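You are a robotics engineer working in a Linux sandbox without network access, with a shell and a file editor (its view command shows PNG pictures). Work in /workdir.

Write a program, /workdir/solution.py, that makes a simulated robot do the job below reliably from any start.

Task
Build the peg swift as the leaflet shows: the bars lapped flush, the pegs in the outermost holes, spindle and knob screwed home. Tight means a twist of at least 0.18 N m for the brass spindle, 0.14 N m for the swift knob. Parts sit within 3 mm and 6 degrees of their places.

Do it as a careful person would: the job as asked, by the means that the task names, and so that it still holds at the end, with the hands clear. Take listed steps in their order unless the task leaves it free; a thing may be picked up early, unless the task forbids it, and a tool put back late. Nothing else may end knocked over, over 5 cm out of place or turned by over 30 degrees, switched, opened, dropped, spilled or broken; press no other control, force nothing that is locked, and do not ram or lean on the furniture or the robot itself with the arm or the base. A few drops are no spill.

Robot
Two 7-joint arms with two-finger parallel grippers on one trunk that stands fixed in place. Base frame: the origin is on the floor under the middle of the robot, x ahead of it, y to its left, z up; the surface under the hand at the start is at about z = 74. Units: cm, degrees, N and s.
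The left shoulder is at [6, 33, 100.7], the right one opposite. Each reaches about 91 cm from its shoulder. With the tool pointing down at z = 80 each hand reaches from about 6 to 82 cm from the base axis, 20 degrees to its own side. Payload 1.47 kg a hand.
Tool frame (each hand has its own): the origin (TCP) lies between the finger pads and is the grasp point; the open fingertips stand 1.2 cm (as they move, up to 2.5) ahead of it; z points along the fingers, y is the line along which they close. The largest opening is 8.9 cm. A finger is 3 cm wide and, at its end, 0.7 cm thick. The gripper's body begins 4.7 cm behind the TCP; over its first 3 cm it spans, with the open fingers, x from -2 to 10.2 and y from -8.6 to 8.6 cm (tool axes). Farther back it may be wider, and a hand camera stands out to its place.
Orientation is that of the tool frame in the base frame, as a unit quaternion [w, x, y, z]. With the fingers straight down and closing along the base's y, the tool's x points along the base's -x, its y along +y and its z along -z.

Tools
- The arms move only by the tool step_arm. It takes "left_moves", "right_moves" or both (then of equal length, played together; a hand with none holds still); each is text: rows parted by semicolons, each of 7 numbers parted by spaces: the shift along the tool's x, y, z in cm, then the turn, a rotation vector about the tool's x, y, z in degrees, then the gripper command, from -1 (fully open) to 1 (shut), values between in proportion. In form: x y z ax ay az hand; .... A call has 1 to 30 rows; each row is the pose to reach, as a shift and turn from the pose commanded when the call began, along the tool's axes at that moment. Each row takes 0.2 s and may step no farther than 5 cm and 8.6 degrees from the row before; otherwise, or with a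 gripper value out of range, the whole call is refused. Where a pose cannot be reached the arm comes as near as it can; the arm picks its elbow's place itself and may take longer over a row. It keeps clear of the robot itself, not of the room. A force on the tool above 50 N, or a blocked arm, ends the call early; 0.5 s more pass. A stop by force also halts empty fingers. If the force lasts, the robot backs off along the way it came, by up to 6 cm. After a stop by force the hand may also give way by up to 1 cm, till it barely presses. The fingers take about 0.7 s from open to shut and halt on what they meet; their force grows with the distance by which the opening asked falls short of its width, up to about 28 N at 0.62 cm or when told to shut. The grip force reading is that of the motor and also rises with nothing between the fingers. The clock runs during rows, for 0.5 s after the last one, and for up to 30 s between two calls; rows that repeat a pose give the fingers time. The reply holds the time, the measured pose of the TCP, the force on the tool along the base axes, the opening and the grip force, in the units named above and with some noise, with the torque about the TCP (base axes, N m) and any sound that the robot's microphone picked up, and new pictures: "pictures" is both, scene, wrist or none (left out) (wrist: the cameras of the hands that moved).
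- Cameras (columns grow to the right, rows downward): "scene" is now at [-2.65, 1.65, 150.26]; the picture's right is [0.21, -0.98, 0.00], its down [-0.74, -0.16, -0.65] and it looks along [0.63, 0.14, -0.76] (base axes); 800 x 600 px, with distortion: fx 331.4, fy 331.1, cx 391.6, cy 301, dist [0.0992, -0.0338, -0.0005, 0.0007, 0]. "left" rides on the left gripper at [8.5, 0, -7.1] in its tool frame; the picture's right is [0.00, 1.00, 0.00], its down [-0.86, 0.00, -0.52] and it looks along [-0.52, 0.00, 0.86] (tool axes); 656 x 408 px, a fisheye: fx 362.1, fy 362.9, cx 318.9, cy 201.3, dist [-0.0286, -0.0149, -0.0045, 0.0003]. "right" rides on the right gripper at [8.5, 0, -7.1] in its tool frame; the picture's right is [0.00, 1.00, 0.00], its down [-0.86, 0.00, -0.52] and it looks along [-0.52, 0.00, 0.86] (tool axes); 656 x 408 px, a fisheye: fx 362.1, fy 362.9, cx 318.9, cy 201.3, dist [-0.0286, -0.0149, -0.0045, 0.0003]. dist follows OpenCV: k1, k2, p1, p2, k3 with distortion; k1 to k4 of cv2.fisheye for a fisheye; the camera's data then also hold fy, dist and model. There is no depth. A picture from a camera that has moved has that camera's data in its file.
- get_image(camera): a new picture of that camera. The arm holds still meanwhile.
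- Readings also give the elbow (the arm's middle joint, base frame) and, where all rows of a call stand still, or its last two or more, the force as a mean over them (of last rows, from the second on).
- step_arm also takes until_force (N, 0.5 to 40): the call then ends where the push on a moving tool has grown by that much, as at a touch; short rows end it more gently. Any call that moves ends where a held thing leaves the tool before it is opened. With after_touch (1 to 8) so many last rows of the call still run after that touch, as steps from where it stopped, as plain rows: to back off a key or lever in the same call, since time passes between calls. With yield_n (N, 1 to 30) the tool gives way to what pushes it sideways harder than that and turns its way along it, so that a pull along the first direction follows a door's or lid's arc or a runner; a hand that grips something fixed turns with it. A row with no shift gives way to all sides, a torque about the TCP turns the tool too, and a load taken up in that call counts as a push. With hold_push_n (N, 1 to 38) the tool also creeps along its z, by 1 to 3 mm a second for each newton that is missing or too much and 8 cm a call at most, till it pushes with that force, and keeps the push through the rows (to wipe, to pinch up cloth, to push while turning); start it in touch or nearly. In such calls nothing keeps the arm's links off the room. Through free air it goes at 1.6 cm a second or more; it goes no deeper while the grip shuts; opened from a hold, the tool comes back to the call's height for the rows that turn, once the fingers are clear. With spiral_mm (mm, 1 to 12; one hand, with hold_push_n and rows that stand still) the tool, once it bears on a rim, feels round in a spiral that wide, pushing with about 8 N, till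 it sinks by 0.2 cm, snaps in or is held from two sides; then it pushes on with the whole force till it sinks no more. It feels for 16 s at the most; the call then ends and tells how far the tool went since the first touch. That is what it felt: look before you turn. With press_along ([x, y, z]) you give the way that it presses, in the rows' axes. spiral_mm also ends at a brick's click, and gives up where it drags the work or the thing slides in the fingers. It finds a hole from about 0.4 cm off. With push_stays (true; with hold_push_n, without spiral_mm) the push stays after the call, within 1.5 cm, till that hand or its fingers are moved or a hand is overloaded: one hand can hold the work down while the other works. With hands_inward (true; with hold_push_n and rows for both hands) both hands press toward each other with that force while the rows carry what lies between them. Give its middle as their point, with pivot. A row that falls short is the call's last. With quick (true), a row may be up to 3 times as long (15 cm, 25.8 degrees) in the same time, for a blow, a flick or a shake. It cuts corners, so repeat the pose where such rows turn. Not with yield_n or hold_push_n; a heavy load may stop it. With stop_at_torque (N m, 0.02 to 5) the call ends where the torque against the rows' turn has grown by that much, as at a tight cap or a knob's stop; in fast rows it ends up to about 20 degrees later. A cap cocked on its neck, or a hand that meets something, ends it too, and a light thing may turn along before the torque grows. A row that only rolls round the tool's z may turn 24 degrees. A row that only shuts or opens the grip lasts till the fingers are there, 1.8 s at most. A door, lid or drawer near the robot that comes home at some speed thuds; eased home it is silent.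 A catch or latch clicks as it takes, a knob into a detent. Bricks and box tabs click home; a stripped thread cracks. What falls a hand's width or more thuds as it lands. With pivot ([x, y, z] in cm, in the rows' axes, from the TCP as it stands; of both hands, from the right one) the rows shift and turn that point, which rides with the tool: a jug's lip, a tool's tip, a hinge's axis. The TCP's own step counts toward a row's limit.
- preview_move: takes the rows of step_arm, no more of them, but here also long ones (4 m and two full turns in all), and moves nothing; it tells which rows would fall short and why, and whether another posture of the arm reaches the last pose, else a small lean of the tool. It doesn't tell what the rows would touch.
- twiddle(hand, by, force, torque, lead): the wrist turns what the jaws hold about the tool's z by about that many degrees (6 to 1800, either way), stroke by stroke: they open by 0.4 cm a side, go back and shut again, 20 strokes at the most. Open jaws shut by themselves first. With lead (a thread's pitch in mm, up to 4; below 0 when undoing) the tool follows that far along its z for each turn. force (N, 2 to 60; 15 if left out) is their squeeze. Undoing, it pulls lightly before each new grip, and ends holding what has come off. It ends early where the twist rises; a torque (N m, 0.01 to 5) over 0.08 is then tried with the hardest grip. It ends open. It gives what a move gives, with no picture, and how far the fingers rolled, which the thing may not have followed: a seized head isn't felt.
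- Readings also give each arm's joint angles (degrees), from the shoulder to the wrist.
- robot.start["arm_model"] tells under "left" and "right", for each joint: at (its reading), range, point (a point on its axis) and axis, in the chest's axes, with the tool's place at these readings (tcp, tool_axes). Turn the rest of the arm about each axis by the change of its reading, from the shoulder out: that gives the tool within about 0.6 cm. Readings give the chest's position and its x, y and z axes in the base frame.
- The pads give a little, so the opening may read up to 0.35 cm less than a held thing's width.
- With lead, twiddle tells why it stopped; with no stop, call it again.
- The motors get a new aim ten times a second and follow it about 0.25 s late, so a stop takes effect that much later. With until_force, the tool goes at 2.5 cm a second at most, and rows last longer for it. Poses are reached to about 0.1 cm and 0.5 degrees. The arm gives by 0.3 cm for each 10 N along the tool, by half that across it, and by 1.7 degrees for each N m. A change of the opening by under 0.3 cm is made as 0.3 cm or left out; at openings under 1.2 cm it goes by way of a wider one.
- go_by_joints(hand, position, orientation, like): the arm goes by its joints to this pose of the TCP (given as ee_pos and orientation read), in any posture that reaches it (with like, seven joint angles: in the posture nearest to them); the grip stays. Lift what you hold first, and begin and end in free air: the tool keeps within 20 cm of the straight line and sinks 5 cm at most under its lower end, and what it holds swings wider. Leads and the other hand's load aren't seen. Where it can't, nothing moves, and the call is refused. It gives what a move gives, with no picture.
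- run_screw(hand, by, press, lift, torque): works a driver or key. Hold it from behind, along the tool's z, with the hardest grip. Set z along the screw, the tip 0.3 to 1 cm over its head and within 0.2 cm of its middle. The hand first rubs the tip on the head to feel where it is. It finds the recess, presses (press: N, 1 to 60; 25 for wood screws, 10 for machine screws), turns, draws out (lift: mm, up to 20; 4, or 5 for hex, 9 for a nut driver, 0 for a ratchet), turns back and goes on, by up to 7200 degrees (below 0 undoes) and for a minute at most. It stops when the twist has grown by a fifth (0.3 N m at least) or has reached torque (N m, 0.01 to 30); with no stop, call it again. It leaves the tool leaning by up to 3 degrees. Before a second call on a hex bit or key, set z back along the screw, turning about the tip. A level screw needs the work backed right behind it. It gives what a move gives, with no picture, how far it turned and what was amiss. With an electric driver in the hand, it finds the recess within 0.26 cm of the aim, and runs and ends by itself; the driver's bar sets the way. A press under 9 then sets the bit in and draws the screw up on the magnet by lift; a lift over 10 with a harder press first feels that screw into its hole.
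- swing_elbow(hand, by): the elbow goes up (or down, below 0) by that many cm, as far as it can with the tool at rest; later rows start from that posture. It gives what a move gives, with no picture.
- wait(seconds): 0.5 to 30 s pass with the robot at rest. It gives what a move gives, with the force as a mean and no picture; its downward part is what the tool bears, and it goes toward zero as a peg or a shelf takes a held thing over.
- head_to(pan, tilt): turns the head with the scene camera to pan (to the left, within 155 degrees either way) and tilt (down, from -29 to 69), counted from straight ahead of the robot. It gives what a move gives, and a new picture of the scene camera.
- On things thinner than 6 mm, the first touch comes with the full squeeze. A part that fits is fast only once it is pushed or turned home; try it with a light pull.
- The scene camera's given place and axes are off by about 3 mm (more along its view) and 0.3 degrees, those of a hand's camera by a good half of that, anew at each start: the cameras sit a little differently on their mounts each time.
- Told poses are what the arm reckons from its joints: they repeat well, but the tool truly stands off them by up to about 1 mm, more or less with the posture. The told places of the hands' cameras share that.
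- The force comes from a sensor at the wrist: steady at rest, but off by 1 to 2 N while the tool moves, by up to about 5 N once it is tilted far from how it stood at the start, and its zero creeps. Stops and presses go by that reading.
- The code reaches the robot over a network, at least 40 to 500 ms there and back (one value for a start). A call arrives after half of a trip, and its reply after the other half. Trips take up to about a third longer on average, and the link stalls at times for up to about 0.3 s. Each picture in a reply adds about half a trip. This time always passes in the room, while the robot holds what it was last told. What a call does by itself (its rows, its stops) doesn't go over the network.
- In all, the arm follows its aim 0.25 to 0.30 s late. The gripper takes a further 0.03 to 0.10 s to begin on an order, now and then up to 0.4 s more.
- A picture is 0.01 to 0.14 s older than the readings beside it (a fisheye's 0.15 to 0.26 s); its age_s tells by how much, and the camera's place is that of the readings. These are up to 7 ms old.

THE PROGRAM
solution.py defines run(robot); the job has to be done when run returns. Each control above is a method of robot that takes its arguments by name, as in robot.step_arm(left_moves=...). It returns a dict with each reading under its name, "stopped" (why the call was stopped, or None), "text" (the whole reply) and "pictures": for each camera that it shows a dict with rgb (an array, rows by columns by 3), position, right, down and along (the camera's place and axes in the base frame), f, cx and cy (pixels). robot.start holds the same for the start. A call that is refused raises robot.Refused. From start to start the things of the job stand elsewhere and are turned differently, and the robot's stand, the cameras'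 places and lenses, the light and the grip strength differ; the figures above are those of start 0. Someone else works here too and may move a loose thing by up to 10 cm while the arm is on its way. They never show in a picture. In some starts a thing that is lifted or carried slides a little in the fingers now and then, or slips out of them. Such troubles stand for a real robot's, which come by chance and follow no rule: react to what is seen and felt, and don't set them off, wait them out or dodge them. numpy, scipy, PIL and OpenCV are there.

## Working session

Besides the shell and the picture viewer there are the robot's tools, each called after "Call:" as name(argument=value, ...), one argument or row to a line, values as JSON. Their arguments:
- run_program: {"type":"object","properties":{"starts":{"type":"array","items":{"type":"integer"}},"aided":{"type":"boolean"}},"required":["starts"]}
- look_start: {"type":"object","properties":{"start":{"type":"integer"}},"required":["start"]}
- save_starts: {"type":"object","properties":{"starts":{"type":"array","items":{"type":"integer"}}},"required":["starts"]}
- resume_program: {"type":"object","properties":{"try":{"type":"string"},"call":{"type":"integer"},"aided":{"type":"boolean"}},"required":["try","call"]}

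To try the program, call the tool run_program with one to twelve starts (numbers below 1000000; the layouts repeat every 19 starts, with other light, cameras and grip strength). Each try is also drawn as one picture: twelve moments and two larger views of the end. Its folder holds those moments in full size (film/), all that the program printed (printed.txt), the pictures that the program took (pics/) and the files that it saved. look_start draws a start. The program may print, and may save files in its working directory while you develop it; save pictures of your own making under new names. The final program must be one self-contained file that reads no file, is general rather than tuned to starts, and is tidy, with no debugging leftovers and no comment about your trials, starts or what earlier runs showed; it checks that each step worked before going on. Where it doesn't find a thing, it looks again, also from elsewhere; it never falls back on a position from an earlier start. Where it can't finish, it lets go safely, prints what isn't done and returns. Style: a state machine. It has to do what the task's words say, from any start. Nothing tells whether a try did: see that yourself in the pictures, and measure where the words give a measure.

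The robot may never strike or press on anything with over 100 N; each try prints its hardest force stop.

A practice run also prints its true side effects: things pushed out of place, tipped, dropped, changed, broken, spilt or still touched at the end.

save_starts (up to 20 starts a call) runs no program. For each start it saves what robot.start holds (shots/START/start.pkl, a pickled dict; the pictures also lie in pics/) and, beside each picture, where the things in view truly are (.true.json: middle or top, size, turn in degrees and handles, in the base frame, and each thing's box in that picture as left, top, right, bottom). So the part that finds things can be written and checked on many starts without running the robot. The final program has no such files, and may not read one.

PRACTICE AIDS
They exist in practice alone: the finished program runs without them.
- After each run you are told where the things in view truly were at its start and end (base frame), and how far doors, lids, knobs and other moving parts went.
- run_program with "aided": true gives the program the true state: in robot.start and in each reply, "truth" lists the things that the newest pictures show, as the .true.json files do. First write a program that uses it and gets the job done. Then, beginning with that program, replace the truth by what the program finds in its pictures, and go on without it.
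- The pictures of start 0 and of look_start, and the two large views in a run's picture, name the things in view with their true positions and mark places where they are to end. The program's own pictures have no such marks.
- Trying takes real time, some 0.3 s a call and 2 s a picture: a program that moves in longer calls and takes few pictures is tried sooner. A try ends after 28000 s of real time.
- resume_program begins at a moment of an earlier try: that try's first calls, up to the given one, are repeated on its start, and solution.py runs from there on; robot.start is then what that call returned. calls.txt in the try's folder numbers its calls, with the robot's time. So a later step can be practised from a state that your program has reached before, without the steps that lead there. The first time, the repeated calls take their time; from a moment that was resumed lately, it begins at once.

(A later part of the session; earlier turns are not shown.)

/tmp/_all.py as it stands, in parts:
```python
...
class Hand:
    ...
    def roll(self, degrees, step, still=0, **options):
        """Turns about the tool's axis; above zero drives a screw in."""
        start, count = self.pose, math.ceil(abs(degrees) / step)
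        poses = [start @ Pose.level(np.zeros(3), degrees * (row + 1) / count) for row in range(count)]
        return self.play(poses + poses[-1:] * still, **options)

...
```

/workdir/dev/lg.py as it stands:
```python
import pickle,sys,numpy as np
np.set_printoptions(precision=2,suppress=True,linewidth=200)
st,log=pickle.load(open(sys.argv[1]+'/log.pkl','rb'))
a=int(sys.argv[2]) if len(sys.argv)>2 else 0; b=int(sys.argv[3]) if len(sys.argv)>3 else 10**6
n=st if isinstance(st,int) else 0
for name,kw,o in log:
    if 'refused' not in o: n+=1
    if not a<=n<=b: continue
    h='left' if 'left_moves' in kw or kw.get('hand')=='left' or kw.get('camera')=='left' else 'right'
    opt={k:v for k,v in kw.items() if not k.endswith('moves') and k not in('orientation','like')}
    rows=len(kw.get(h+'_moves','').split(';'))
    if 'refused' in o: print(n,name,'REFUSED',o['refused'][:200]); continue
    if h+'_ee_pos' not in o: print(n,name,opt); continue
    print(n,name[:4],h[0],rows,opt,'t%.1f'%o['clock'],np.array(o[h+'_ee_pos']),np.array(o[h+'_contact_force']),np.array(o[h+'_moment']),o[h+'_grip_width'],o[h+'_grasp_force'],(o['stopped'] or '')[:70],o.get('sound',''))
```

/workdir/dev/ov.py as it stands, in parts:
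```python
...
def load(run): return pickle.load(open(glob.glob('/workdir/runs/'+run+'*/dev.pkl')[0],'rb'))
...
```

```bash
cd /workdir && cat dev/src/70_machine.py dev/tail.py dev/build.py; python dev/lg.py runs/029_start1 100 180
```

```text
# ---------------------------------------------------------------- the state machine

class State(enum.Enum):
    """The states in their order, each with what it gets done."""

    CALIBRATE = "finding the table and setting up the cameras"
    LOWER_FOOT = "laying down the lower foot"
    UPPER_FOOT = "lapping the upper foot over it"
    SPINDLE = "standing the spindle in the feet"
    TIGHTEN_SPINDLE = "screwing the spindle home"
    WASHER = "putting on the washer"
    LOWER_ARM = "putting on the lower arm"
    UPPER_ARM = "lapping the upper arm over it"
    KNOB = "starting the knob on its thread"
    TIGHTEN_KNOB = "screwing the knob home"
    PEGS = "setting the pegs in the outermost holes"
    ALIGN = "turning the arms as the leaflet shows them"
    DONE = "done"
    GIVE_UP = "giving up"


class Machine:
    """Each state has an action, which returns True once the state's work is done and checked."""

    MOST_SETBACKS = 6
    MOST_ROUNDS = 24

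    def __init__(self, robot):
        self.builder = Builder(robot)
        self.bench, self.planner = bench, _ = self.builder.bench, self.builder.planner
        self.actions = {
            State.CALIBRATE: self.calibrate,
            State.LOWER_FOOT: lambda: self.build_in(bench.lower_foot),
            State.UPPER_FOOT: lambda: self.build_in(bench.upper_foot),
            State.SPINDLE: lambda: self.build_in(bench.spindle),
            State.TIGHTEN_SPINDLE: lambda: self.tighten(bench.spindle, 5.6, 0.18),
            State.WASHER: lambda: self.build_in(bench.washer),
            State.LOWER_ARM: lambda: self.build_in(bench.lower_arm),
            State.UPPER_ARM: lambda: self.build_in(bench.upper_arm),
            State.KNOB: lambda: self.build_in(bench.knob),
            State.TIGHTEN_KNOB: lambda: self.tighten(bench.knob, 11.3, 0.14),
            State.PEGS: self.set_peg,
            State.ALIGN: self.align,
        }

    def run(self, state=State.CALIBRATE):
        while state not in (State.DONE, State.GIVE_UP):
            state = self.work_through(state)
        self.clear_hands()

    def work_through(self, state):
        """Repeats a state's action, each time after a new survey, and returns the state that follows."""
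        order, setbacks = list(self.actions) + [State.DONE], 0
        for _ in range(self.MOST_ROUNDS):
            try:
                self.builder.survey()
                if self.actions[state]():
                    print(f"Done: {state.value}.")
                    return order[order.index(state) + 1]
            except Setback as setback:
                print(f"While {state.value}: {setback}.")
                self.clear_hands()
                setbacks += 1
                if setbacks == self.MOST_SETBACKS:
                    break
        print("Not done: " + "; ".join(step.value for step in order[order.index(state):-1]) + ".")
        return State.GIVE_UP

    def clear_hands(self):
        try:
            self.builder.recover()
        except Setback as setback:
            print(f"While clearing the hands: {setback}.")

    def calibrate(self):
        self.builder.touch_table()
        self.builder.survey()
        for hand in self.builder.hands:
            self.builder.calibrate_camera(hand)
        return True

    def made_way(self):
        """Puts aside one part that lies in the swift's way or out of easy reach. Returns whether there was one."""
        begun = self.bench.lower_foot.built
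        if not begun:
            self.bench.planned_site = self.planner.choose_site()
        intruders = self.planner.in_the_way(self.bench.site, 0.0 if begun else 1.0)
        if any(map(self.builder.put_aside, intruders + self.planner.out_of_reach())):
            return True
        if intruders:
            raise Setback(f"the {intruders[0].name} is in the way")
        return False

    def build_in(self, thing):
        builder = self.builder
        if thing.pose is None:
            raise Setback(f"the {thing.name} is nowhere to be seen")
        if self.made_way() or (self.planner.to_swift(thing) is None and builder.put_aside(thing)):
            return False
        transfer = builder.take(thing, lambda: self.planner.to_swift(thing))
        builder.carry()
        builder.lower_in(transfer.goal)
        if thing is self.bench.knob:
            builder.start_thread()
        builder.leave_in_place()
        self.inspect(transfer.hand, thing)
        return True

    def inspect(self, hand, thing):
        if not self.builder.looks_seated(hand, thing):
            thing.built = False
            raise Setback(f"the {thing.name} does not sit in its place")

    def tighten(self, thing, grip_height, needed):
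        self.builder.screw_home(thing, grip_height, needed)
        return True

    def set_peg(self):
        """The left hand turns a free hole to the right hand and holds the arm against its push."""
        builder, bench = self.builder, self.bench
        builder.look_at_rotor()
        degrees = min((hole - PEGGING_BEARING + 30) % 360 - 30 for hole in bench.free_holes())
        if degrees > 110:
            builder.spin(90, PEGGING_BEARING + 180)
            builder.release_rotor()
            return False
        builder.spin(degrees, PEGGING_BEARING + 180)
        pegs = sorted((peg for peg in bench.known() if peg in bench.pegs and not peg.built),
                      key=lambda peg: flat_distance(peg.pose.at, bench.site.at))
        peg = next((peg for peg in pegs if self.planner.to_swift(peg, [builder.right])), None)
        if peg is None:
            raise Setback("there is no peg to take")
        transfer = builder.take(peg, lambda: self.planner.to_swift(peg, [builder.right]))
        peg.racked = False
        builder.carry()
        builder.plug_in(transfer.goal)
        builder.leave_in_place()
        builder.release_rotor()
        self.inspect(transfer.hand, peg)
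        return not bench.free_holes()

    def align(self):
        builder, bench = self.builder, self.bench
        builder.sight.locate_feet(builder.look_at_rotor())
        degrees = self.planner.left_to_turn(bench.lower_arm.pose.yaw)
        if degrees < 2.5:
            return True
        degrees = min(degrees, 90)
        builder.spin(degrees, PEGGING_BEARING + 225 - degrees / 2)
        builder.release_rotor()
        return False


def run(robot):
    Machine(robot).run()


# ---- development only
import pickle as _pk, base64 as _b64, zlib as _zl, traceback as _tb, time as _tm, sys as _sys
np.set_printoptions(precision=2, suppress=True, linewidth=170)
_D = dict(log=[], n=0, pics=[], tag='', builder=None, fits=[], states={})
_oc = Rig.call
def _call(self, control, **kw):
    try: o = _oc(self, control, **kw)
    except Setback as e:
        _D['log'].append((control, kw, {'refused': str(e)})); raise
    _D['n'] += 1
    _D['log'].append((control, kw, {k: v for k, v in o.items() if k != 'pictures'}))
    _D['last'] = o.get('pictures')
    if o.get('clock', 0) > _LIMIT: raise KeyboardInterrupt
    if o.get('sound'): print('   [%d] SOUND' % _D['n'], o['sound'])
    if o.get('stopped') and 'changed by as much' not in o['stopped'] and 'torque grew' not in o['stopped']: print('   [%d] STOP' % _D['n'], o['stopped'][:150])
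    return o
Rig.call = _call
def _state(b):
    return dict(table_z=b.bench.table_z, edges=b.bench.table_edges, site=b.bench.planned_site and tuple(b.bench.planned_site),
                things=[(t.pose and tuple(t.pose), t.built) for t in b.bench.things], offset=b.sight.scene_offset.copy(),
                mounts=[h.mount for h in b.hands], asked=[h.asked_opening for h in b.hands],
                load=b.load and (b.bench.things.index(b.load.thing), tuple(b.load.held)))
def _keep(name, pic, hand=None):
    P = dict(_D['last'][name]); P['rgb'] = cv2.imencode('.jpg', np.asarray(P['rgb'])[..., ::-1], [cv2.IMWRITE_JPEG_QUALITY, 96, cv2.IMWRITE_JPEG_SAMPLING_FACTOR, cv2.IMWRITE_JPEG_SAMPLING_FACTOR_444])[1].tobytes()
    pic.number = _D['n']
    _D['pics'].append(dict(n=_D['n'], name=name, data=P, who=_sys._getframe(2).f_code.co_name, tag=_D['tag'], state=_state(_D['builder']),
                           tool=hand and tuple(hand.pose), opening=hand and hand.opening, mount=hand and hand.mount))
_ol = Hand.look
def _look(self):
    p = _ol(self); _keep(self.name, p, self); return p
Hand.look = _look
_os = Sight.scene
def _scene(self, *a):
    p = _os(self, *a); _keep('scene', p); return p
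Sight.scene = _scene
_of = fit
def fit(pictures, outline, posed, spread, reaches=(8, 4, 2, 2)):
    v, sh = _of(pictures, outline, posed, spread, reaches)
    f = _sys._getframe(1); names = []
    while f.f_code.co_name in ('level_fit', 'find_near'): names.append(f.f_code.co_name); f = f.f_back
    pose = posed(v); pic = pictures[-1]
    uv = pic.project(placed(outline, pose, pic.camera.at)[:, 0])
    who = f.f_code.co_name + '/' + f.f_back.f_code.co_name
    _D['fits'].append(dict(n=pic.number, who=who, uv=uv.astype(np.float32), ok=pic.shows(uv), share=sh, v=v, pose=tuple(pose)))
    print('   [%d] fit %s share %.2f' % (pic.number, who, sh), v, '->', pose.at, '%.1f' % pose.yaw)
    return v, sh
def _wrap(cls, name, show):
    o = getattr(cls, name)
    def f(self, *a, **k):
        r = o(self, *a, **k); t = show(self, r, *a)
        if t: print('   [%d] %s %s' % (_D['n'], name, t))
        return r
    setattr(cls, name, f)
_wrap(Hand, 'feel', lambda s, r, *a: '%s %s tcp %s' % (s.name, r, s.pose.at) + (' load z %.2f' % (_D['builder'].load.pose.at[2] - _D['builder'].bench.table_z) if _D['builder'].load else ''))
_wrap(Builder, 'take', lambda s, r, *a: '%s %s at %s yaw %.0f open %.2f held %s goal %s' % (a[0].name, r.hand.name, a[0].pose.at, r.hand.pose.yaw, r.hand.opening, s.load.held.at, r.goal.at))
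_wrap(Builder, 'touch_table', lambda s, r: '%.2f' % s.bench.table_z)
_wrap(Builder, 'lift_both', lambda s, r, *a: 'by %.2f %.2f L z %.2f %s R %s short %.2f' % (*a, s.left.pose.at[2], s.left.reading('mean force'), s.right.reading('mean force'), s.shortfall()))
_wrap(Sight, 'is_seated', lambda s, r, *a: '%s %s rise %.2f' % (a[1].name, r, _D['fits'][-1]['pose'][0][2] - a[1].pose.at[2]))
_wrap(Hand, 'roll', lambda s, r, *a: a[0] > 0 and '%.0f M %.2f j7 %.0f z %.2f' % (a[0], s.reading('moment')[2], s.joints[6], s.pose.at[2] - _D['builder'].bench.table_z))
_wrap(Hand, 'wiggle', lambda s, r, *a: '%.2f short %.2f F %s' % (a[0], _D['builder'].shortfall(), s.reading('contact_force')))
_wrap(Builder, 'survey', lambda s, r: 't %.0f cpu %.0f missing %s' % (s.rig.readings['clock'], _tm.process_time(), [t.name for t in s.bench.missing()]))
_osv = Builder.survey
def _survey(self):
    self.park(*self.hands)
    if _sys._getframe(1).f_code.co_name == 'work_through':
        st = _sys._getframe(1).f_locals['state']; _D['tag'] = st.name
        _D['states'][_D['n']] = (st.name, _state(self)); print('== %s at call %d' % (st.name, _D['n']))
        if st.name == _STOP: raise KeyboardInterrupt
    _osv(self)
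Builder.survey = _survey
def run(robot):
    m = Machine(robot); b = _D['builder'] = m.builder; first = State.CALIBRATE
    if _RESUME:
        _D['n'], name, s = _pk.loads(_zl.decompress(_b64.b64decode(_RESUME))); first = State[name]
        b.bench.table_z, b.bench.table_edges, b.sight.scene_offset = s['table_z'], s['edges'], s['offset']
        b.bench.planned_site = s['site'] and Pose(*s['site'])
        for t, (p, built) in zip(b.bench.things, s['things']): t.pose, t.built = p and Pose(*p), built
        for h, mo, a in zip(b.hands, s['mounts'], s['asked']): h.mount, h.asked_opening = mo, a
    n0 = _D['n']; Machine.MOST_SETBACKS = _SETBACKS
    try: m.run(first)
    except KeyboardInterrupt: print('stopped on purpose')
    except Exception: _tb.print_exc(file=_sys.stdout)
    finally:
        _pk.dump((n0, _D['log']), open('log.pkl', 'wb')); _pk.dump({k: _D[k] for k in ('pics', 'fits', 'states')}, open('dev.pkl', 'wb'))
    robot.head_to(pan=8, tilt=48)
"""build.py [final] | [stop=STATE] [resume=RUNDIR:CALL]"""
import glob,sys,pickle,base64,zlib
a=dict(x.split('=') if '=' in x else (x,1) for x in sys.argv[1:])
s=''.join(open(f).read() for f in sorted(glob.glob('/workdir/dev/src/*.py')))
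if 'final' not in a:
    r=None
    if 'resume' in a:
        d,n=a['resume'].split(':'); st=pickle.load(open('/workdir/runs/'+d+'/dev.pkl','rb'))['states'][int(n)]
        r=base64.b64encode(zlib.compress(pickle.dumps((int(n),*st)))).decode()
    s+=open('/workdir/dev/tail.py').read()+'_RESUME=%r\n_STOP=%r\n_LIMIT=%s\n_SETBACKS=%s\n'%(r,a.get('stop'),a.get('limit',2200),a.get('setbacks',3))
compile(s,'solution.py','exec'); open('/workdir/solution.py','w').write(s); print(len(s.splitlines()),'lines')
100 head r 1 {'pan': 8, 'tilt': 48} t207.4 [ 26.49 -54.97  99.85] [-0.2 -0.3 -0.2] [ 0.04 -0.02  0.  ] 8.83 0.0  
101 step l 1 {} t213.4 [26.55 55.04 99.78] [-0.2  0.4 -0.4] [-0.06 -0.04  0.01] 5.12 0.1  
102 go_b l 1 {'hand': 'left', 'position': [63.95096196692359, 5.499311474632718, 99.01608026679772]} t217.2 [63.95  5.52 99.01] [-0.5  0.2 -0.6] [-0.03 -0.07  0.  ] 5.12 0.0  
103 step l 5 {} t219.7 [63.92  5.46 84.8 ] [-0.4  0.4 -0.7] [-0.05 -0.06  0.  ] 5.15 0.1  
104 step l 1 {'pictures': 'wrist'} t220.6 [63.93  5.47 84.79] [-0.4  0.3 -0.5] [-0.04 -0.06  0.  ] 5.15 0.0  
105 step l 1 {} t221.9 [63.93  5.47 84.79] [-0.2  0.4 -0.7] [-0.05 -0.03  0.  ] 5.15 0.1  
106 step l 1 {} t222.8 [64.61  6.02 84.82] [ 0.4  0.1 -0.5] [-0.03  0.05  0.  ] 5.15 0.0  
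107 step l 4 {} t224.3 [64.54  6.06 79.18] [ 0.   0.2 -0.6] [-0.03 -0.01  0.01] 5.12 0.1  
108 step l 2 {} t225.4 [64.55  6.07 79.3 ] [-0.2  0.3 -0.8] [-0.03 -0.04  0.01] 5.15 0.0  
109 step l 9 {'until_force': 4.0} t227.9 [64.48  6.07 76.82] [-0.3  0.3 -0.6] [-0.04 -0.06  0.  ] 5.12 0.1  
110 step l 2 {} t229.1 [64.65  5.98 76.75] [-0.5  0.4 -0.6] [-0.05 -0.08  0.  ] 5.12 0.0  
111 step l 2 {} t230.2 [64.51  6.08 76.75] [-0.4  0.4 -0.6] [-0.06 -0.07  0.  ] 5.12 0.1  
112 step l 1 {} t231.5 [64.51  6.08 76.75] [-0.3  0.3 -0.7] [-0.04 -0.06  0.  ] 0.0 20.7  
113 step l 1 {} t232.6 [64.51  6.08 76.75] [-0.4  0.2 -0.4] [-0.04 -0.07  0.  ] 1.21 0.0  
114 step l 1 {} t234.3 [64.57  6.07 79.19] [-0.3  0.1 -1. ] [ 0.   -0.05  0.  ] 1.21 0.1  
115 step l 7 {} t236.6 [64.51  6.11 99.01] [-0.1  0.3 -0.5] [-0.04 -0.01  0.  ] 1.21 0.1  
116 go_b l 1 {'hand': 'left', 'position': [26.50415964100896, 54.99894319280337, 99.81539963223052]} t240.3 [26.61 55.01 99.83] [-0.3  0.4 -0.9] [-0.06 -0.05  0.  ] 1.21 0.1  
117 head r 1 {'pan': 8, 'tilt': 48} t241.4 [ 26.49 -54.97  99.85] [ 0.2 -0.3 -0.2] [ 0.05  0.02 -0.01] 8.83 0.1  
118 step r 1 {} t248.0 [ 26.49 -54.97  99.85] [ 0.2 -0.2 -0.3] [ 0.04  0.03 -0.01] 5.05 0.1  
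119 go_b r 1 {'hand': 'right', 'position': [64.42717073519628, -1.7339593359176306, 98.98852183708468]} t251.8 [64.46 -1.8  98.89] [ 0.3 -0.2 -0.7] [ 0.04  0.05 -0.02] 5.05 0.0  
120 step r 5 {} t254.3 [67.25 -0.1  84.96] [ 0.9 -0.1  0. ] [0.02 0.14 0.  ] 5.05 0.0  
121 step r 1 {'pictures': 'wrist'} t256.1 [67.22 -0.09 84.86] [ 0.8 -0.3 -0.1] [0.04 0.12 0.  ] 5.05 0.1  
122 step r 1 {} t257.5 [67.14 -0.11 87.43] [-0.1 -0.2  0.2] [ 0.03 -0.03  0.  ] 5.05 0.1  
123 step r 4 {} t259.1 [64.51 -1.51 99.01] [ 0.3 -0.1  0.2] [ 0.    0.05 -0.01] 5.05 0.1  
124 go_b r 1 {'hand': 'right', 'position': [26.48583100127498, -54.981274253675274, 99.81962416734765]} t262.2 [ 26.43 -54.97  99.82] [0.8 0.1 0.3] [-0.01  0.1   0.  ] 5.05 0.1  
125 step l 1 {} t263.6 [26.6  55.01 99.82] [-0.1  0.2 -0.7] [-0.02 -0.02  0.  ] 5.08 0.0  
126 go_b l 1 {'hand': 'left', 'position': [64.6202841754343, 2.061171698473058, 98.9878564974253]} t266.5 [64.61  1.99 98.98] [-0.2 -0.2 -0.3] [ 0.02 -0.05  0.01] 5.08 0.1  
127 step l 5 {} t268.4 [67.7   0.5  84.73] [-0.2 -0.1 -0.8] [ 0.01 -0.03  0.  ] 5.08 0.0  
128 step l 4 {} t270.0 [67.61  0.47 79.29] [-0.3  0.  -0.5] [ 0.   -0.05  0.  ] 5.08 0.0  
129 step l 9 {'until_force': 4.0} t272.5 [67.66  0.45 76.86] [-0.5  0.4 -0.9] [-0.06 -0.08  0.01] 5.08 0.2  
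130 step l 2 {} t273.6 [67.63  0.48 76.72] [-0.6  0.6 -0.9] [-0.1  -0.1   0.01] 5.08 0.1  
131 step l 1 {} t274.8 [67.63  0.48 76.73] [-0.5  0.2 -0.4] [-0.05 -0.08  0.01] 3.16 28.1  
132 step l 5 {} t276.7 [67.57  0.49 79.28] [-0.3  0.3 -1. ] [-0.04 -0.06  0.  ] 3.16 28.4  
133 step l 13 {} t280.1 [ 49.91 -22.    80.81] [-0.3  0.6 -1.1] [-0.08 -0.04  0.01] 3.16 28.3  
134 step l 1 {'pictures': 'wrist'} t281.1 [ 49.95 -21.98  80.84] [-0.5  0.5 -1. ] [-0.07 -0.08  0.  ] 3.16 27.5  
135 step l 2 {} t282.3 [ 49.99 -21.88  79.78] [-0.2  0.1 -0.9] [-0.01 -0.03  0.  ] 3.16 28.2  
136 step l 2 {} t283.4 [ 49.98 -21.89  79.77] [-0.2  0.1 -0.9] [-0.01 -0.04  0.  ] 3.16 28.1  
137 step l 2 {} t284.5 [ 49.88 -22.01  79.8 ] [-0.1  0.1 -0.9] [-0.01 -0.02  0.01] 3.16 28.2  
138 step l 2 {} t285.6 [ 49.95 -21.88  79.77] [-0.1  0.3 -1.1] [-0.05 -0.01  0.01] 3.16 27.7  
139 step l 2 {} t286.8 [ 49.97 -22.01  79.77] [-0.5  0.2 -1. ] [-0.02 -0.08  0.  ] 3.16 28.1  
140 step l 27 {'until_force': 3.0} t292.3 [ 49.94 -22.03  76.72] [-0.1  0.6 -0.1] [-0.06 -0.03  0.01] 3.16 27.6 stopped in row 24 (left hand): the force on the tool changed by as muc 
141 step l 7 {'until_force': 3.0} t293.6 [ 49.96 -22.04  76.72] [-0.2  0.7 -0.1] [-0.06 -0.07  0.01] 3.16 28.0 stopped in row 4 (left hand): the force on the tool changed by as much 
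142 step l 1 {} t294.8 [ 49.98 -21.93  76.72] [-0.2  0.2 -0.6] [-0.02 -0.05  0.01] 4.15 0.2  
143 step l 4 {} t296.3 [ 49.93 -21.97  80.71] [-0.3  0.3 -1.3] [-0.04 -0.06  0.  ] 4.15 0.1  
144 step l 1 {} t298.0 [ 49.84 -21.95  83.1 ] [-0.3  0.  -0.6] [ 0.01 -0.05  0.  ] 4.15 0.1  
145 step l 6 {} t300.0 [ 47.39 -18.87  99.08] [-0.1  0.3 -0.3] [-0.04 -0.03  0.  ] 4.15 0.1  
146 go_b l 1 {'hand': 'left', 'position': [26.50415964100896, 54.99894319280337, 99.81539963223052]} t302.9 [26.43 55.02 99.74] [ 0.   0.3 -0.7] [-0.03  0.    0.  ] 4.15 0.1  
147 head r 1 {'pan': 8, 'tilt': 48} t304.1 [ 26.46 -54.97  99.83] [ 0.3 -0.1  0. ] [ 0.02  0.05 -0.01] 5.05 0.1  
148 step l 1 {} t312.1 [26.45 55.02 99.75] [ 0.2  0.  -0.6] [0.   0.03 0.  ] 5.95 0.0  
149 go_b l 1 {'hand': 'left', 'position': [73.68410933244164, 14.85639526749707, 98.99100367916783]} t315.6 [73.62 14.92 99.  ] [-0.1  0.  -0.8] [-0.01 -0.03  0.  ] 5.95 0.1  
150 step l 5 {} t317.4 [76.92 14.11 85.19] [ 0.  -0.1 -0.2] [ 0.   -0.02  0.  ] 5.95 0.1  
151 step l 1 {'pictures': 'wrist'} t319.1 [76.84 14.02 85.05] [ 0.1  0.  -0.7] [-0.01 -0.01  0.  ] 5.95 0.1  
152 step l 1 {} t320.8 [76.85 14.02 85.05] [ 0.   0.1 -0.8] [-0.03 -0.03  0.  ] 5.95 0.0  
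153 step l 1 {} t321.7 [76.41 14.4  85.15] [-0.3  0.  -0.9] [-0.01 -0.06  0.  ] 5.95 0.1  
154 step l 4 {} t323.2 [76.4  14.41 79.66] [ 0.1  0.2 -0.6] [-0.04  0.   -0.01] 5.95 0.0  
155 step l 9 {'until_force': 4.0} t325.8 [76.41 14.41 77.14] [ 0.1 -0.3 -0.8] [0.04 0.   0.01] 5.95 0.1  
156 step l 2 {} t326.9 [76.42 14.41 77.17] [ 0.  -0.2 -0.8] [ 0.02 -0.03  0.  ] 5.95 0.1  
157 step l 1 {} t328.8 [76.49 14.41 77.5 ] [-0.9  0.5  4.6] [ 0.03 -0.01 -0.01] 0.0 21.6  
158 step l 1 {} t330.4 [76.49 14.42 77.55] [0.1 0.3 0.4] [-0.03 -0.04  0.  ] 1.21 0.1  
159 step l 1 {} t332.1 [76.42 14.37 79.52] [ 0.  -0.1 -0.9] [ 0.   -0.02  0.  ] 1.21 0.0  
160 step l 7 {} t335.0 [73.77 15.15 99.04] [-0.1  0.2 -0.9] [-0.04 -0.03  0.  ] 1.21 0.1  
161 go_b l 1 {'hand': 'left', 'position': [26.50415964100896, 54.99894319280337, 99.81539963223052]} t338.6 [26.53 55.05 99.76] [ 0.   0.3 -0.4] [-0.04 -0.01  0.01] 1.21 0.1  
162 head r 1 {'pan': 8, 'tilt': 48} t339.7 [ 26.47 -54.96  99.83] [ 0.2 -0.2 -0.8] [0.03 0.03 0.  ] 5.05 0.1  
163 step l 1 {} t347.1 [26.55 55.03 99.86] [-0.1  0.  -0.4] [-0.01 -0.01  0.  ] 6.01 0.0  
164 go_b l 1 {'hand': 'left', 'position': [74.69646263703743, 19.039743503975888, 98.99088953989937]} t350.6 [74.73 19.06 99.01] [ 0.   0.2 -0.8] [-0.06 -0.02 -0.01] 6.01 0.2  
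165 step l 5 {} t352.4 [77.8  18.35 85.11] [ 0.3 -0.4 -0.5] [0.06 0.04 0.  ] 6.01 0.1  
166 step l 1 {'pictures': 'wrist'} t354.2 [77.9  18.32 85.07] [-0.1  0.  -0.5] [-0.02 -0.03  0.  ] 6.01 0.1  
167 step l 1 {} t355.9 [77.91 18.33 85.1 ] [ 0.1  0.  -0.7] [-0.01 -0.01  0.  ] 6.01 0.0  
168 step l 1 {} t356.9 [77.97 18.38 87.65] [0.1 0.3 0.3] [-0.06  0.   -0.02] 6.01 0.1  
169 step l 4 {} t358.5 [74.95 18.98 98.93] [-0.1  0.1 -0.9] [-0.03 -0.04  0.  ] 6.01 0.1  
170 go_b l 1 {'hand': 'left', 'position': [73.78713938858898, 15.228362303859761, 98.99086563044722]} t359.6 [73.79 15.25 99.  ] [-0.1 -0.2 -0.6] [ 0.   -0.03  0.  ] 6.01 0.0  
171 step l 5 {} t361.5 [76.92 14.37 85.06] [ 0.3  0.3 -1.2] [-0.07  0.01 -0.02] 6.01 0.0  
172 step l 4 {} t363.0 [78.03 14.1  79.68] [ 0.   0.3 -0.7] [-0.07 -0.02 -0.01] 6.01 0.0  
173 step l 2 {} t364.1 [78.13 14.11 79.6 ] [ 0.1  0.3 -0.6] [-0.06  0.   -0.01] 6.01 0.1  
174 step l 9 {'until_force': 4.0} t366.6 [78.12 14.11 77.14] [ 0.1  0.  -0.3] [-0.01  0.01 -0.01] 6.01 0.1  
175 step l 2 {} t367.8 [78.13 14.13 77.05] [ 0.6 -0.4 -0.7] [0.02 0.07 0.  ] 6.01 0.1  
176 step l 2 {} t369.0 [78.02 14.11 77.12] [ 0.2  0.3 -0.7] [-0.06  0.01 -0.01] 6.01 0.1  
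177 step l 1 {} t370.4 [78.09 14.06 77.48] [-2.4  0.5  4.2] [0.03 0.02 0.01] 0.0 21.8  
178 step l 1 {} t372.0 [78.1  14.05 77.56] [-0.7 -0.1  1.5] [ 0.05 -0.01  0.01] 1.21 0.0  
179 step l 1 {} t372.9 [77.97 14.15 79.45] [ 0.  -0.1 -1.1] [ 0.01 -0.02  0.  ] 1.21 0.1  
180 step l 7 {} t375.0 [73.83 15.1  99.15] [ 0.2 -0.2 -1. ] [0.01 0.01 0.  ] 1.21 0.0  
```

View /workdir/runs/029_start1/film.png

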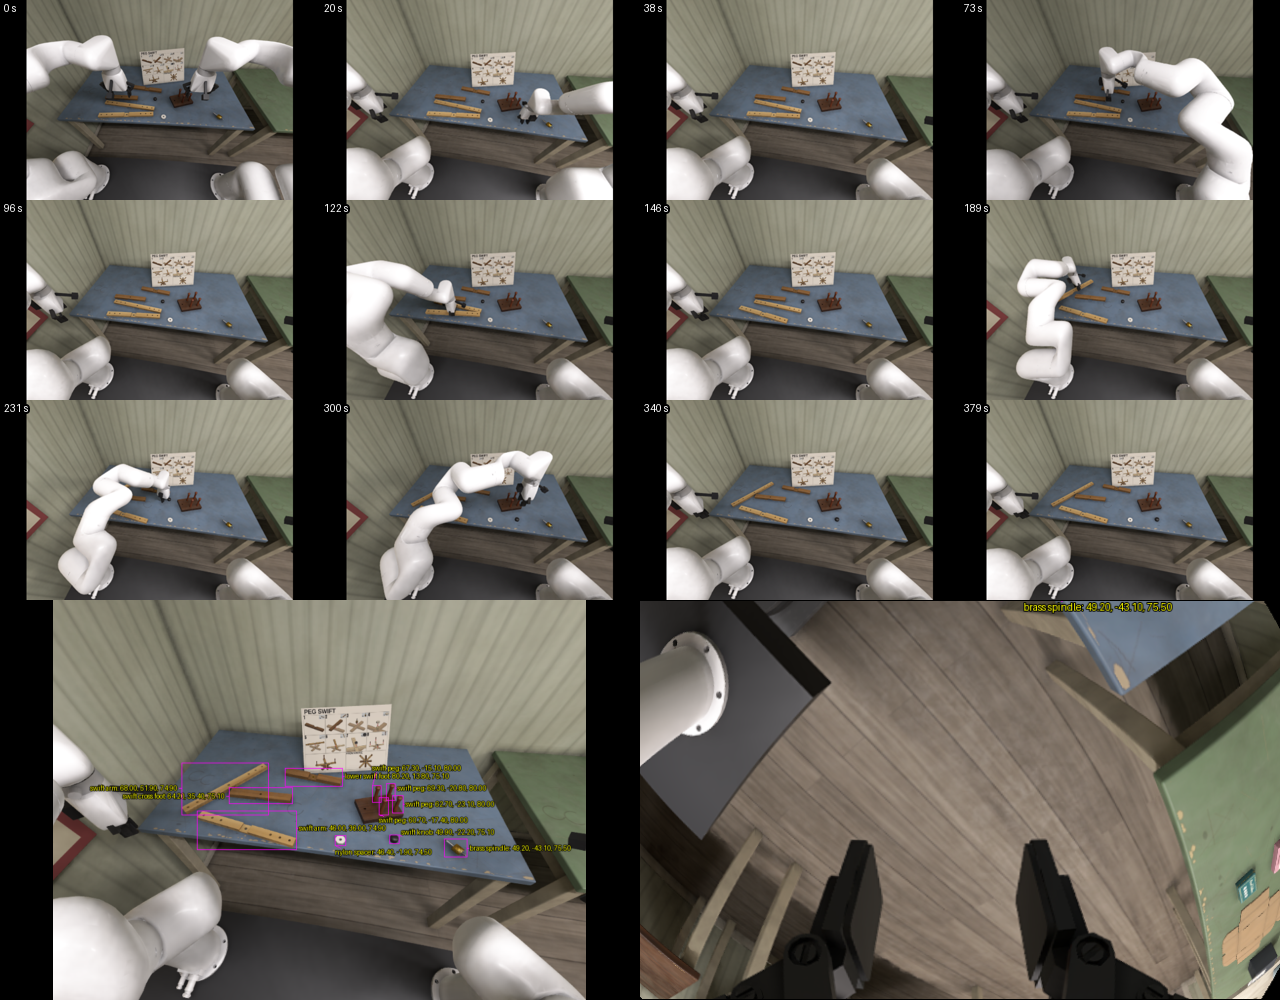

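```bash
cd /workdir && cat dev/ov.py dev/env.py; python dev/ov.py r029_start1 104 121 151 166 c=2 z=1 w=640; python - <<'E'
import pickle,numpy as np
from scipy.spatial.transform import Rotation as R
n0,log=pickle.load(open('/workdir/runs/029_start1/log.pkl','rb'))
np.set_printoptions(precision=2,suppress=True)
for n in (156,157,176,177):
    o=log[n-1][2]; print(n,o['left_ee_pos'],R.from_quat(np.roll(o['left_orientation'],-1)).as_matrix().T.tolist(), o['left_joint angles'])
E
```

```text
"""ov.py RUN [n n ...|who=substr] : overlays of the fits"""
import sys,pickle,glob,cv2,numpy as np
sys.path.insert(0,'/workdir/dev')
from cam import mont
def load(run): return pickle.load(open(glob.glob('/workdir/runs/'+run+'*/dev.pkl')[0],'rb'))
def img(p): return cv2.imdecode(np.frombuffer(p['data']['rgb'],np.uint8),1)[...,::-1]
def tile(D,p,sel=None,crop=(656,408),scale=1):
    im=(255*(img(p)/255)**.75).astype(np.uint8); fs={}
    for f in D['fits']:
        if f['n']==p['n'] and (not sel or sel in f['who']) and (f['who'] not in fs or f['share']>fs[f['who']]['share']): fs[f['who']]=f
    c=np.median(np.concatenate([f['uv'][f['ok']] for f in fs.values()]),0) if fs and any(f['ok'].any() for f in fs.values()) else np.array(im.shape[1::-1])/2
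    x0=int(np.clip(c[0]-crop[0]/2,0,im.shape[1]-crop[0])); y0=int(np.clip(c[1]-crop[1]/2,0,im.shape[0]-crop[1]))
    im=cv2.resize(im[y0:y0+crop[1],x0:x0+crop[0]],None,fx=scale,fy=scale,interpolation=cv2.INTER_CUBIC)
    for k,f in enumerate(fs.values()):
        for q,ok in zip(f['uv'],f['ok']): cv2.circle(im,tuple(np.round(((q-(x0,y0)+.5)*scale-.5)*16).astype(int).tolist()),10,[(0,255,0),(0,255,255),(255,0,255)][k%3] if ok else (255,0,0),-1,cv2.LINE_AA,4)
    return im,'%d %s '%(p['n'],p['who'])+' '.join('%.2f'%f['share'] for f in fs.values())
if __name__=='__main__':
    a=dict(x.split('=') for x in sys.argv[1:] if '=' in x); ims=[];lab=[];D=None
    for x in sys.argv[1:]:
        if '=' in x: continue
        if x.startswith('r'): D=load(x[1:]); continue
        for p in D['pics']:
            if str(p['n'])==x or p['who']==x:
                z=float(a.get('z',1)); crop=(int(656/z),int(408/z)) if p['name']!='scene' or z>1 else (800,600)
                if 'w' in a: crop=(int(int(a['w'])/z),)*2
                i,l=tile(D,p,a.get('fit'),crop,z); ims.append(i); lab.append(l)
    mont(ims,int(a.get('c',3)),'/tmp/a.png',lab)
import glob,pickle,json,types,sys,os,time
import numpy as np
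np.set_printoptions(precision=2,suppress=True,linewidth=170)
_src=''.join(open(f).read() for f in sorted(glob.glob('/workdir/dev/src/*.py')))
open('/tmp/_all.py','w').write(_src)
exec(compile(_src,'/tmp/_all.py','exec'))
sys.path.insert(0,'/workdir/dev')
from cam import mont,save
MOUNT8={'left':np.array([0.182,-0.008,-0.072,-0.088,0.112,-0.005]),'right':np.array([0.206,-0.115,0.433,-0.266,-0.156,-0.173])}
def snapload(path,mount=None,fingers=True):
    P,h=pickle.load(open(path,'rb'))
    pic=Picture(P)
    if h is None: return pic
    if mount is None: mount=h.get('mount')
    if mount is not None: pic.remount(mount)
    pic.tool=Pose(h['tcp'],h['tool']); pic.opening=h['opening']
    if fingers: pic=pic.without([pic.tool.to_parent(corners(b)) for b in finger_boxes(h['opening'])])
    return pic
def u8(pic,flip=False):
    i=np.clip(pic.rgb,0,255).astype(np.uint8); return i[::-1,::-1].copy() if flip else i
def draw(pic,items,scale=1,crop=None,gamma=.75):
    im=(255*(np.clip(pic.rgb,0,255)/255)**gamma).astype(np.uint8)
    im[pic.clear==0]=(im[pic.clear==0]*.6+(40,0,40)).astype(np.uint8)
    uv=np.concatenate([pic.project(placed(o,p,pic.camera.at)[:,0] if callable(o) else p.to_parent(o)) for o,p in items])
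    x0=y0=0
    if crop:
        c=np.median(uv,0); x0=int(np.clip(c[0]-crop[0]/2,0,im.shape[1]-crop[0])); y0=int(np.clip(c[1]-crop[1]/2,0,im.shape[0]-crop[1])); im=im[y0:y0+crop[1],x0:x0+crop[0]]
    im=cv2.resize(im,None,fx=scale,fy=scale,interpolation=cv2.INTER_CUBIC)
    for p,ok in zip(uv,pic.shows(uv)):
        cv2.circle(im,tuple(np.round(((p-(x0,y0)+.5)*scale-.5)*16).astype(int).tolist()),12,(0,255,0) if ok else (255,0,0),-1,cv2.LINE_AA,4)
    return im
def scene(i): return snapload(f'/workdir/runs/{"006" if i<10 else "007"}_start{i}/s1.pkl')
def startof(i): return pickle.load(open(f'/workdir/shots/{i}/start.pkl','rb'))
def overlay(pic,b,scale=2):
    im=(255*(np.clip(pic.rgb,0,255)/255)**.75).astype(np.uint8); im=cv2.resize(im,None,fx=scale,fy=scale,interpolation=cv2.INTER_CUBIC); al=[]
    for t in b.known():
        uv=(pic.project(t.points)+.5)*scale-.5; al.append(uv)
        cv2.polylines(im,[cv2.convexHull((uv*8).astype(np.int32))],True,(255,0,0) if 'lower' in t.name else (0,255,0),1,cv2.LINE_AA,3)
    al=np.concatenate(al); lo=np.maximum(al.min(0)-20,0).astype(int); hi=(al.max(0)+20).astype(int)
    return im[max(lo[1],hi[1]-200*scale):hi[1],lo[0]:hi[0]]
_RUNS={}
def run_(r):
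    if r not in _RUNS: _RUNS[r]=pickle.load(open(glob.glob('/workdir/runs/'+r+'*/dev.pkl')[0],'rb'))
    return _RUNS[r]
def bench_of(s):
    b=Bench(s['table_z']); b.table_edges=s['edges']; b.planned_site=s['site'] and Pose(*s['site'])
    for t,(p,built) in zip(b.things,s['things']): t.pose,t.built=p and Pose(*p),built
    return b
def shot(r,n):
    """picture, bench before it"""
    p=[q for q in run_(r)['pics'] if q['n']==n][0]; d=dict(p['data']); d['rgb']=cv2.imdecode(np.frombuffer(d['rgb'],np.uint8),1)[...,::-1].copy()
    pic=Picture(d); s=p['state']; b=bench_of(s); pic.raw=d['rgb']
    if p['name']=='scene': pic.camera=pic.told.shifted(s['offset'])
    else:
        if p['mount'] is not None: pic.remount(p['mount'])
        tool=Pose(*p['tool']); pic=pic.without([tool.to_parent(corners(x)) for x in finger_boxes(p['opening'])]); pic.tool=tool; pic.opening=p['opening']
        if s['load']: pic.thing=b.things[s['load'][0]]; pic.held=Pose(*s['load'][1])
    pic.who=p['who']; pic.tag=p['tag']; pic.number=n
    return pic,b
def shots(r,who): return [q['n'] for q in run_(r)['pics'] if q['who']==who]
def dimfit(items,model,d0,sd,reaches=(6,4,2,2,2)):
    """items: (pictures, pose, spread of x y z yaw); model(eye,d,d0) keeps its sample count for a given eye and d0"""
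    d=np.array(d0,float); nd=len(d); v=np.r_[d,np.zeros(4*len(items))]; v0=v.copy(); sp=np.r_[sd,np.concatenate([i[2] for i in items])]
    po=lambda v,k:items[k][1].shifted(v[nd+4*k:nd+4*k+3]).turned(v[nd+4*k+3])
    for r in reaches:
        E=[]
        for k,(pics,_,_) in enumerate(items):
            for p in pics:
                eye=po(v,k).to_local(p.camera.at); S=model(eye,v[:nd],d0); W=placed(lambda e:S.copy(),po(v,k),p.camera.at)
                n,pts,px,nr=find_edges(p,W,r); idx=[int(np.argmin(np.abs(W[:,0]-q).sum(1))) for q in pts]; E.append((k,p,eye,idx,px,nr,n))
        def ms(v): return [((p.project(po(v,k).to_parent(model(eye,v[:nd],d0)[idx,0]))-px)*nr).sum(1) for k,p,eye,idx,px,nr,n in E]
        def c(v):
            m=np.concatenate(ms(v)); s=.25*r; return np.r_[np.sign(m)*s*np.sqrt(np.log1p((m/s)**2)),.5*(v-v0)/sp]
        v=optimize.least_squares(c,v,x_scale=sp,max_nfev=20).x
    print('dims',np.round(v[:nd],3).tolist()); print('shares',np.array([(np.abs(m)<1).sum()/e[-1] for m,e in zip(ms(v),E)])); print(v[nd:].reshape(-1,4).T)
    return v[:nd],[po(v,k) for k in range(len(items))]
def fitpose(r,n,who):
    f=max([f for f in run_(r)['fits'] if f['n']==n and who in f['who']],key=lambda f:f['share']); return Pose(*f['pose'])
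def gather(R,name,tags):
    """(kind, run, n, pic, pose) of a thing: lying, shut, held (first look), built"""
    out=[]
    for r in R:
        fresh=False
        for q in run_(r)['pics']:
            if q['name']=='scene' or q['who'] not in('take','check_load','built_in','screw_home'): continue
            p,b=shot(r,q['n']); n=q['n']
            if q['who']=='take' and not hasattr(p,'thing'):
                po=fitpose(r,n,'locate'); t=min(b.known(),key=lambda t:np.linalg.norm(t.pose.at-po.at))
                if name in t.name and max(f['share'] for f in run_(r)['fits'] if f['n']==n)>.4: out.append(('lying',r,n,p,po))
            elif hasattr(p,'thing'):
                if name in p.thing.name and (q['who']=='take' or fresh): out.append(('shut' if q['who']=='take' else 'held',r,n,p,p.tool@p.held))
                fresh=q['who']=='take'
            elif q['tag'] in tags and any(f['n']==n and 'rise_of' in f['who'] for f in run_(r)['fits']): out.append((q['who'],r,n,p,fitpose(r,n,'rise_of')))
    return out
156 [76.42, 14.41, 77.17] [[-0.12978510929467035, -0.9915301253837336, -0.004882198468765031], [-0.981741737298937, 0.1291913283998205, -0.13961648151831976], [0.1390646851311866, -0.013327082306628851, -0.9901936185547535]] [15.1, 60.9, 0.1, 58.0, -1.8, 53.1, -81.4]
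157 [76.49, 14.41, 77.5] [[-0.128753934456582, -0.9916762161161345, -0.0008406851584040892], [-0.9812997593038326, 0.1275289360829075, -0.14417750466630302], [0.1430846139603777, -0.017738456842326486, -0.9895514844598347]] [14.9, 60.6, 0.3, 58.2, -1.6, 53.0, -81.5]
176 [78.02, 14.11, 77.12] [[-0.1372598468063302, -0.9905349769528989, 0.0004403267224280527], [-0.9811680266757933, 0.1359008384221091, -0.13725984680633027], [0.13590083842210918, -0.019272300046634598, -0.9905349769528989]] [13.7, 67.5, 3.0, 46.0, -4.4, 58.8, -81.3]
177 [78.09, 14.06, 77.48] [[-0.1357440070332129, -0.9907439321055184, 0.0001598457488523608], [-0.9806017193408362, 0.1343313702277302, -0.14274225372515523], [0.14139954943479544, -0.019533150509758068, -0.989759881714146]] [13.7, 67.0, 3.0, 46.4, -4.4, 58.5, -81.1]
```

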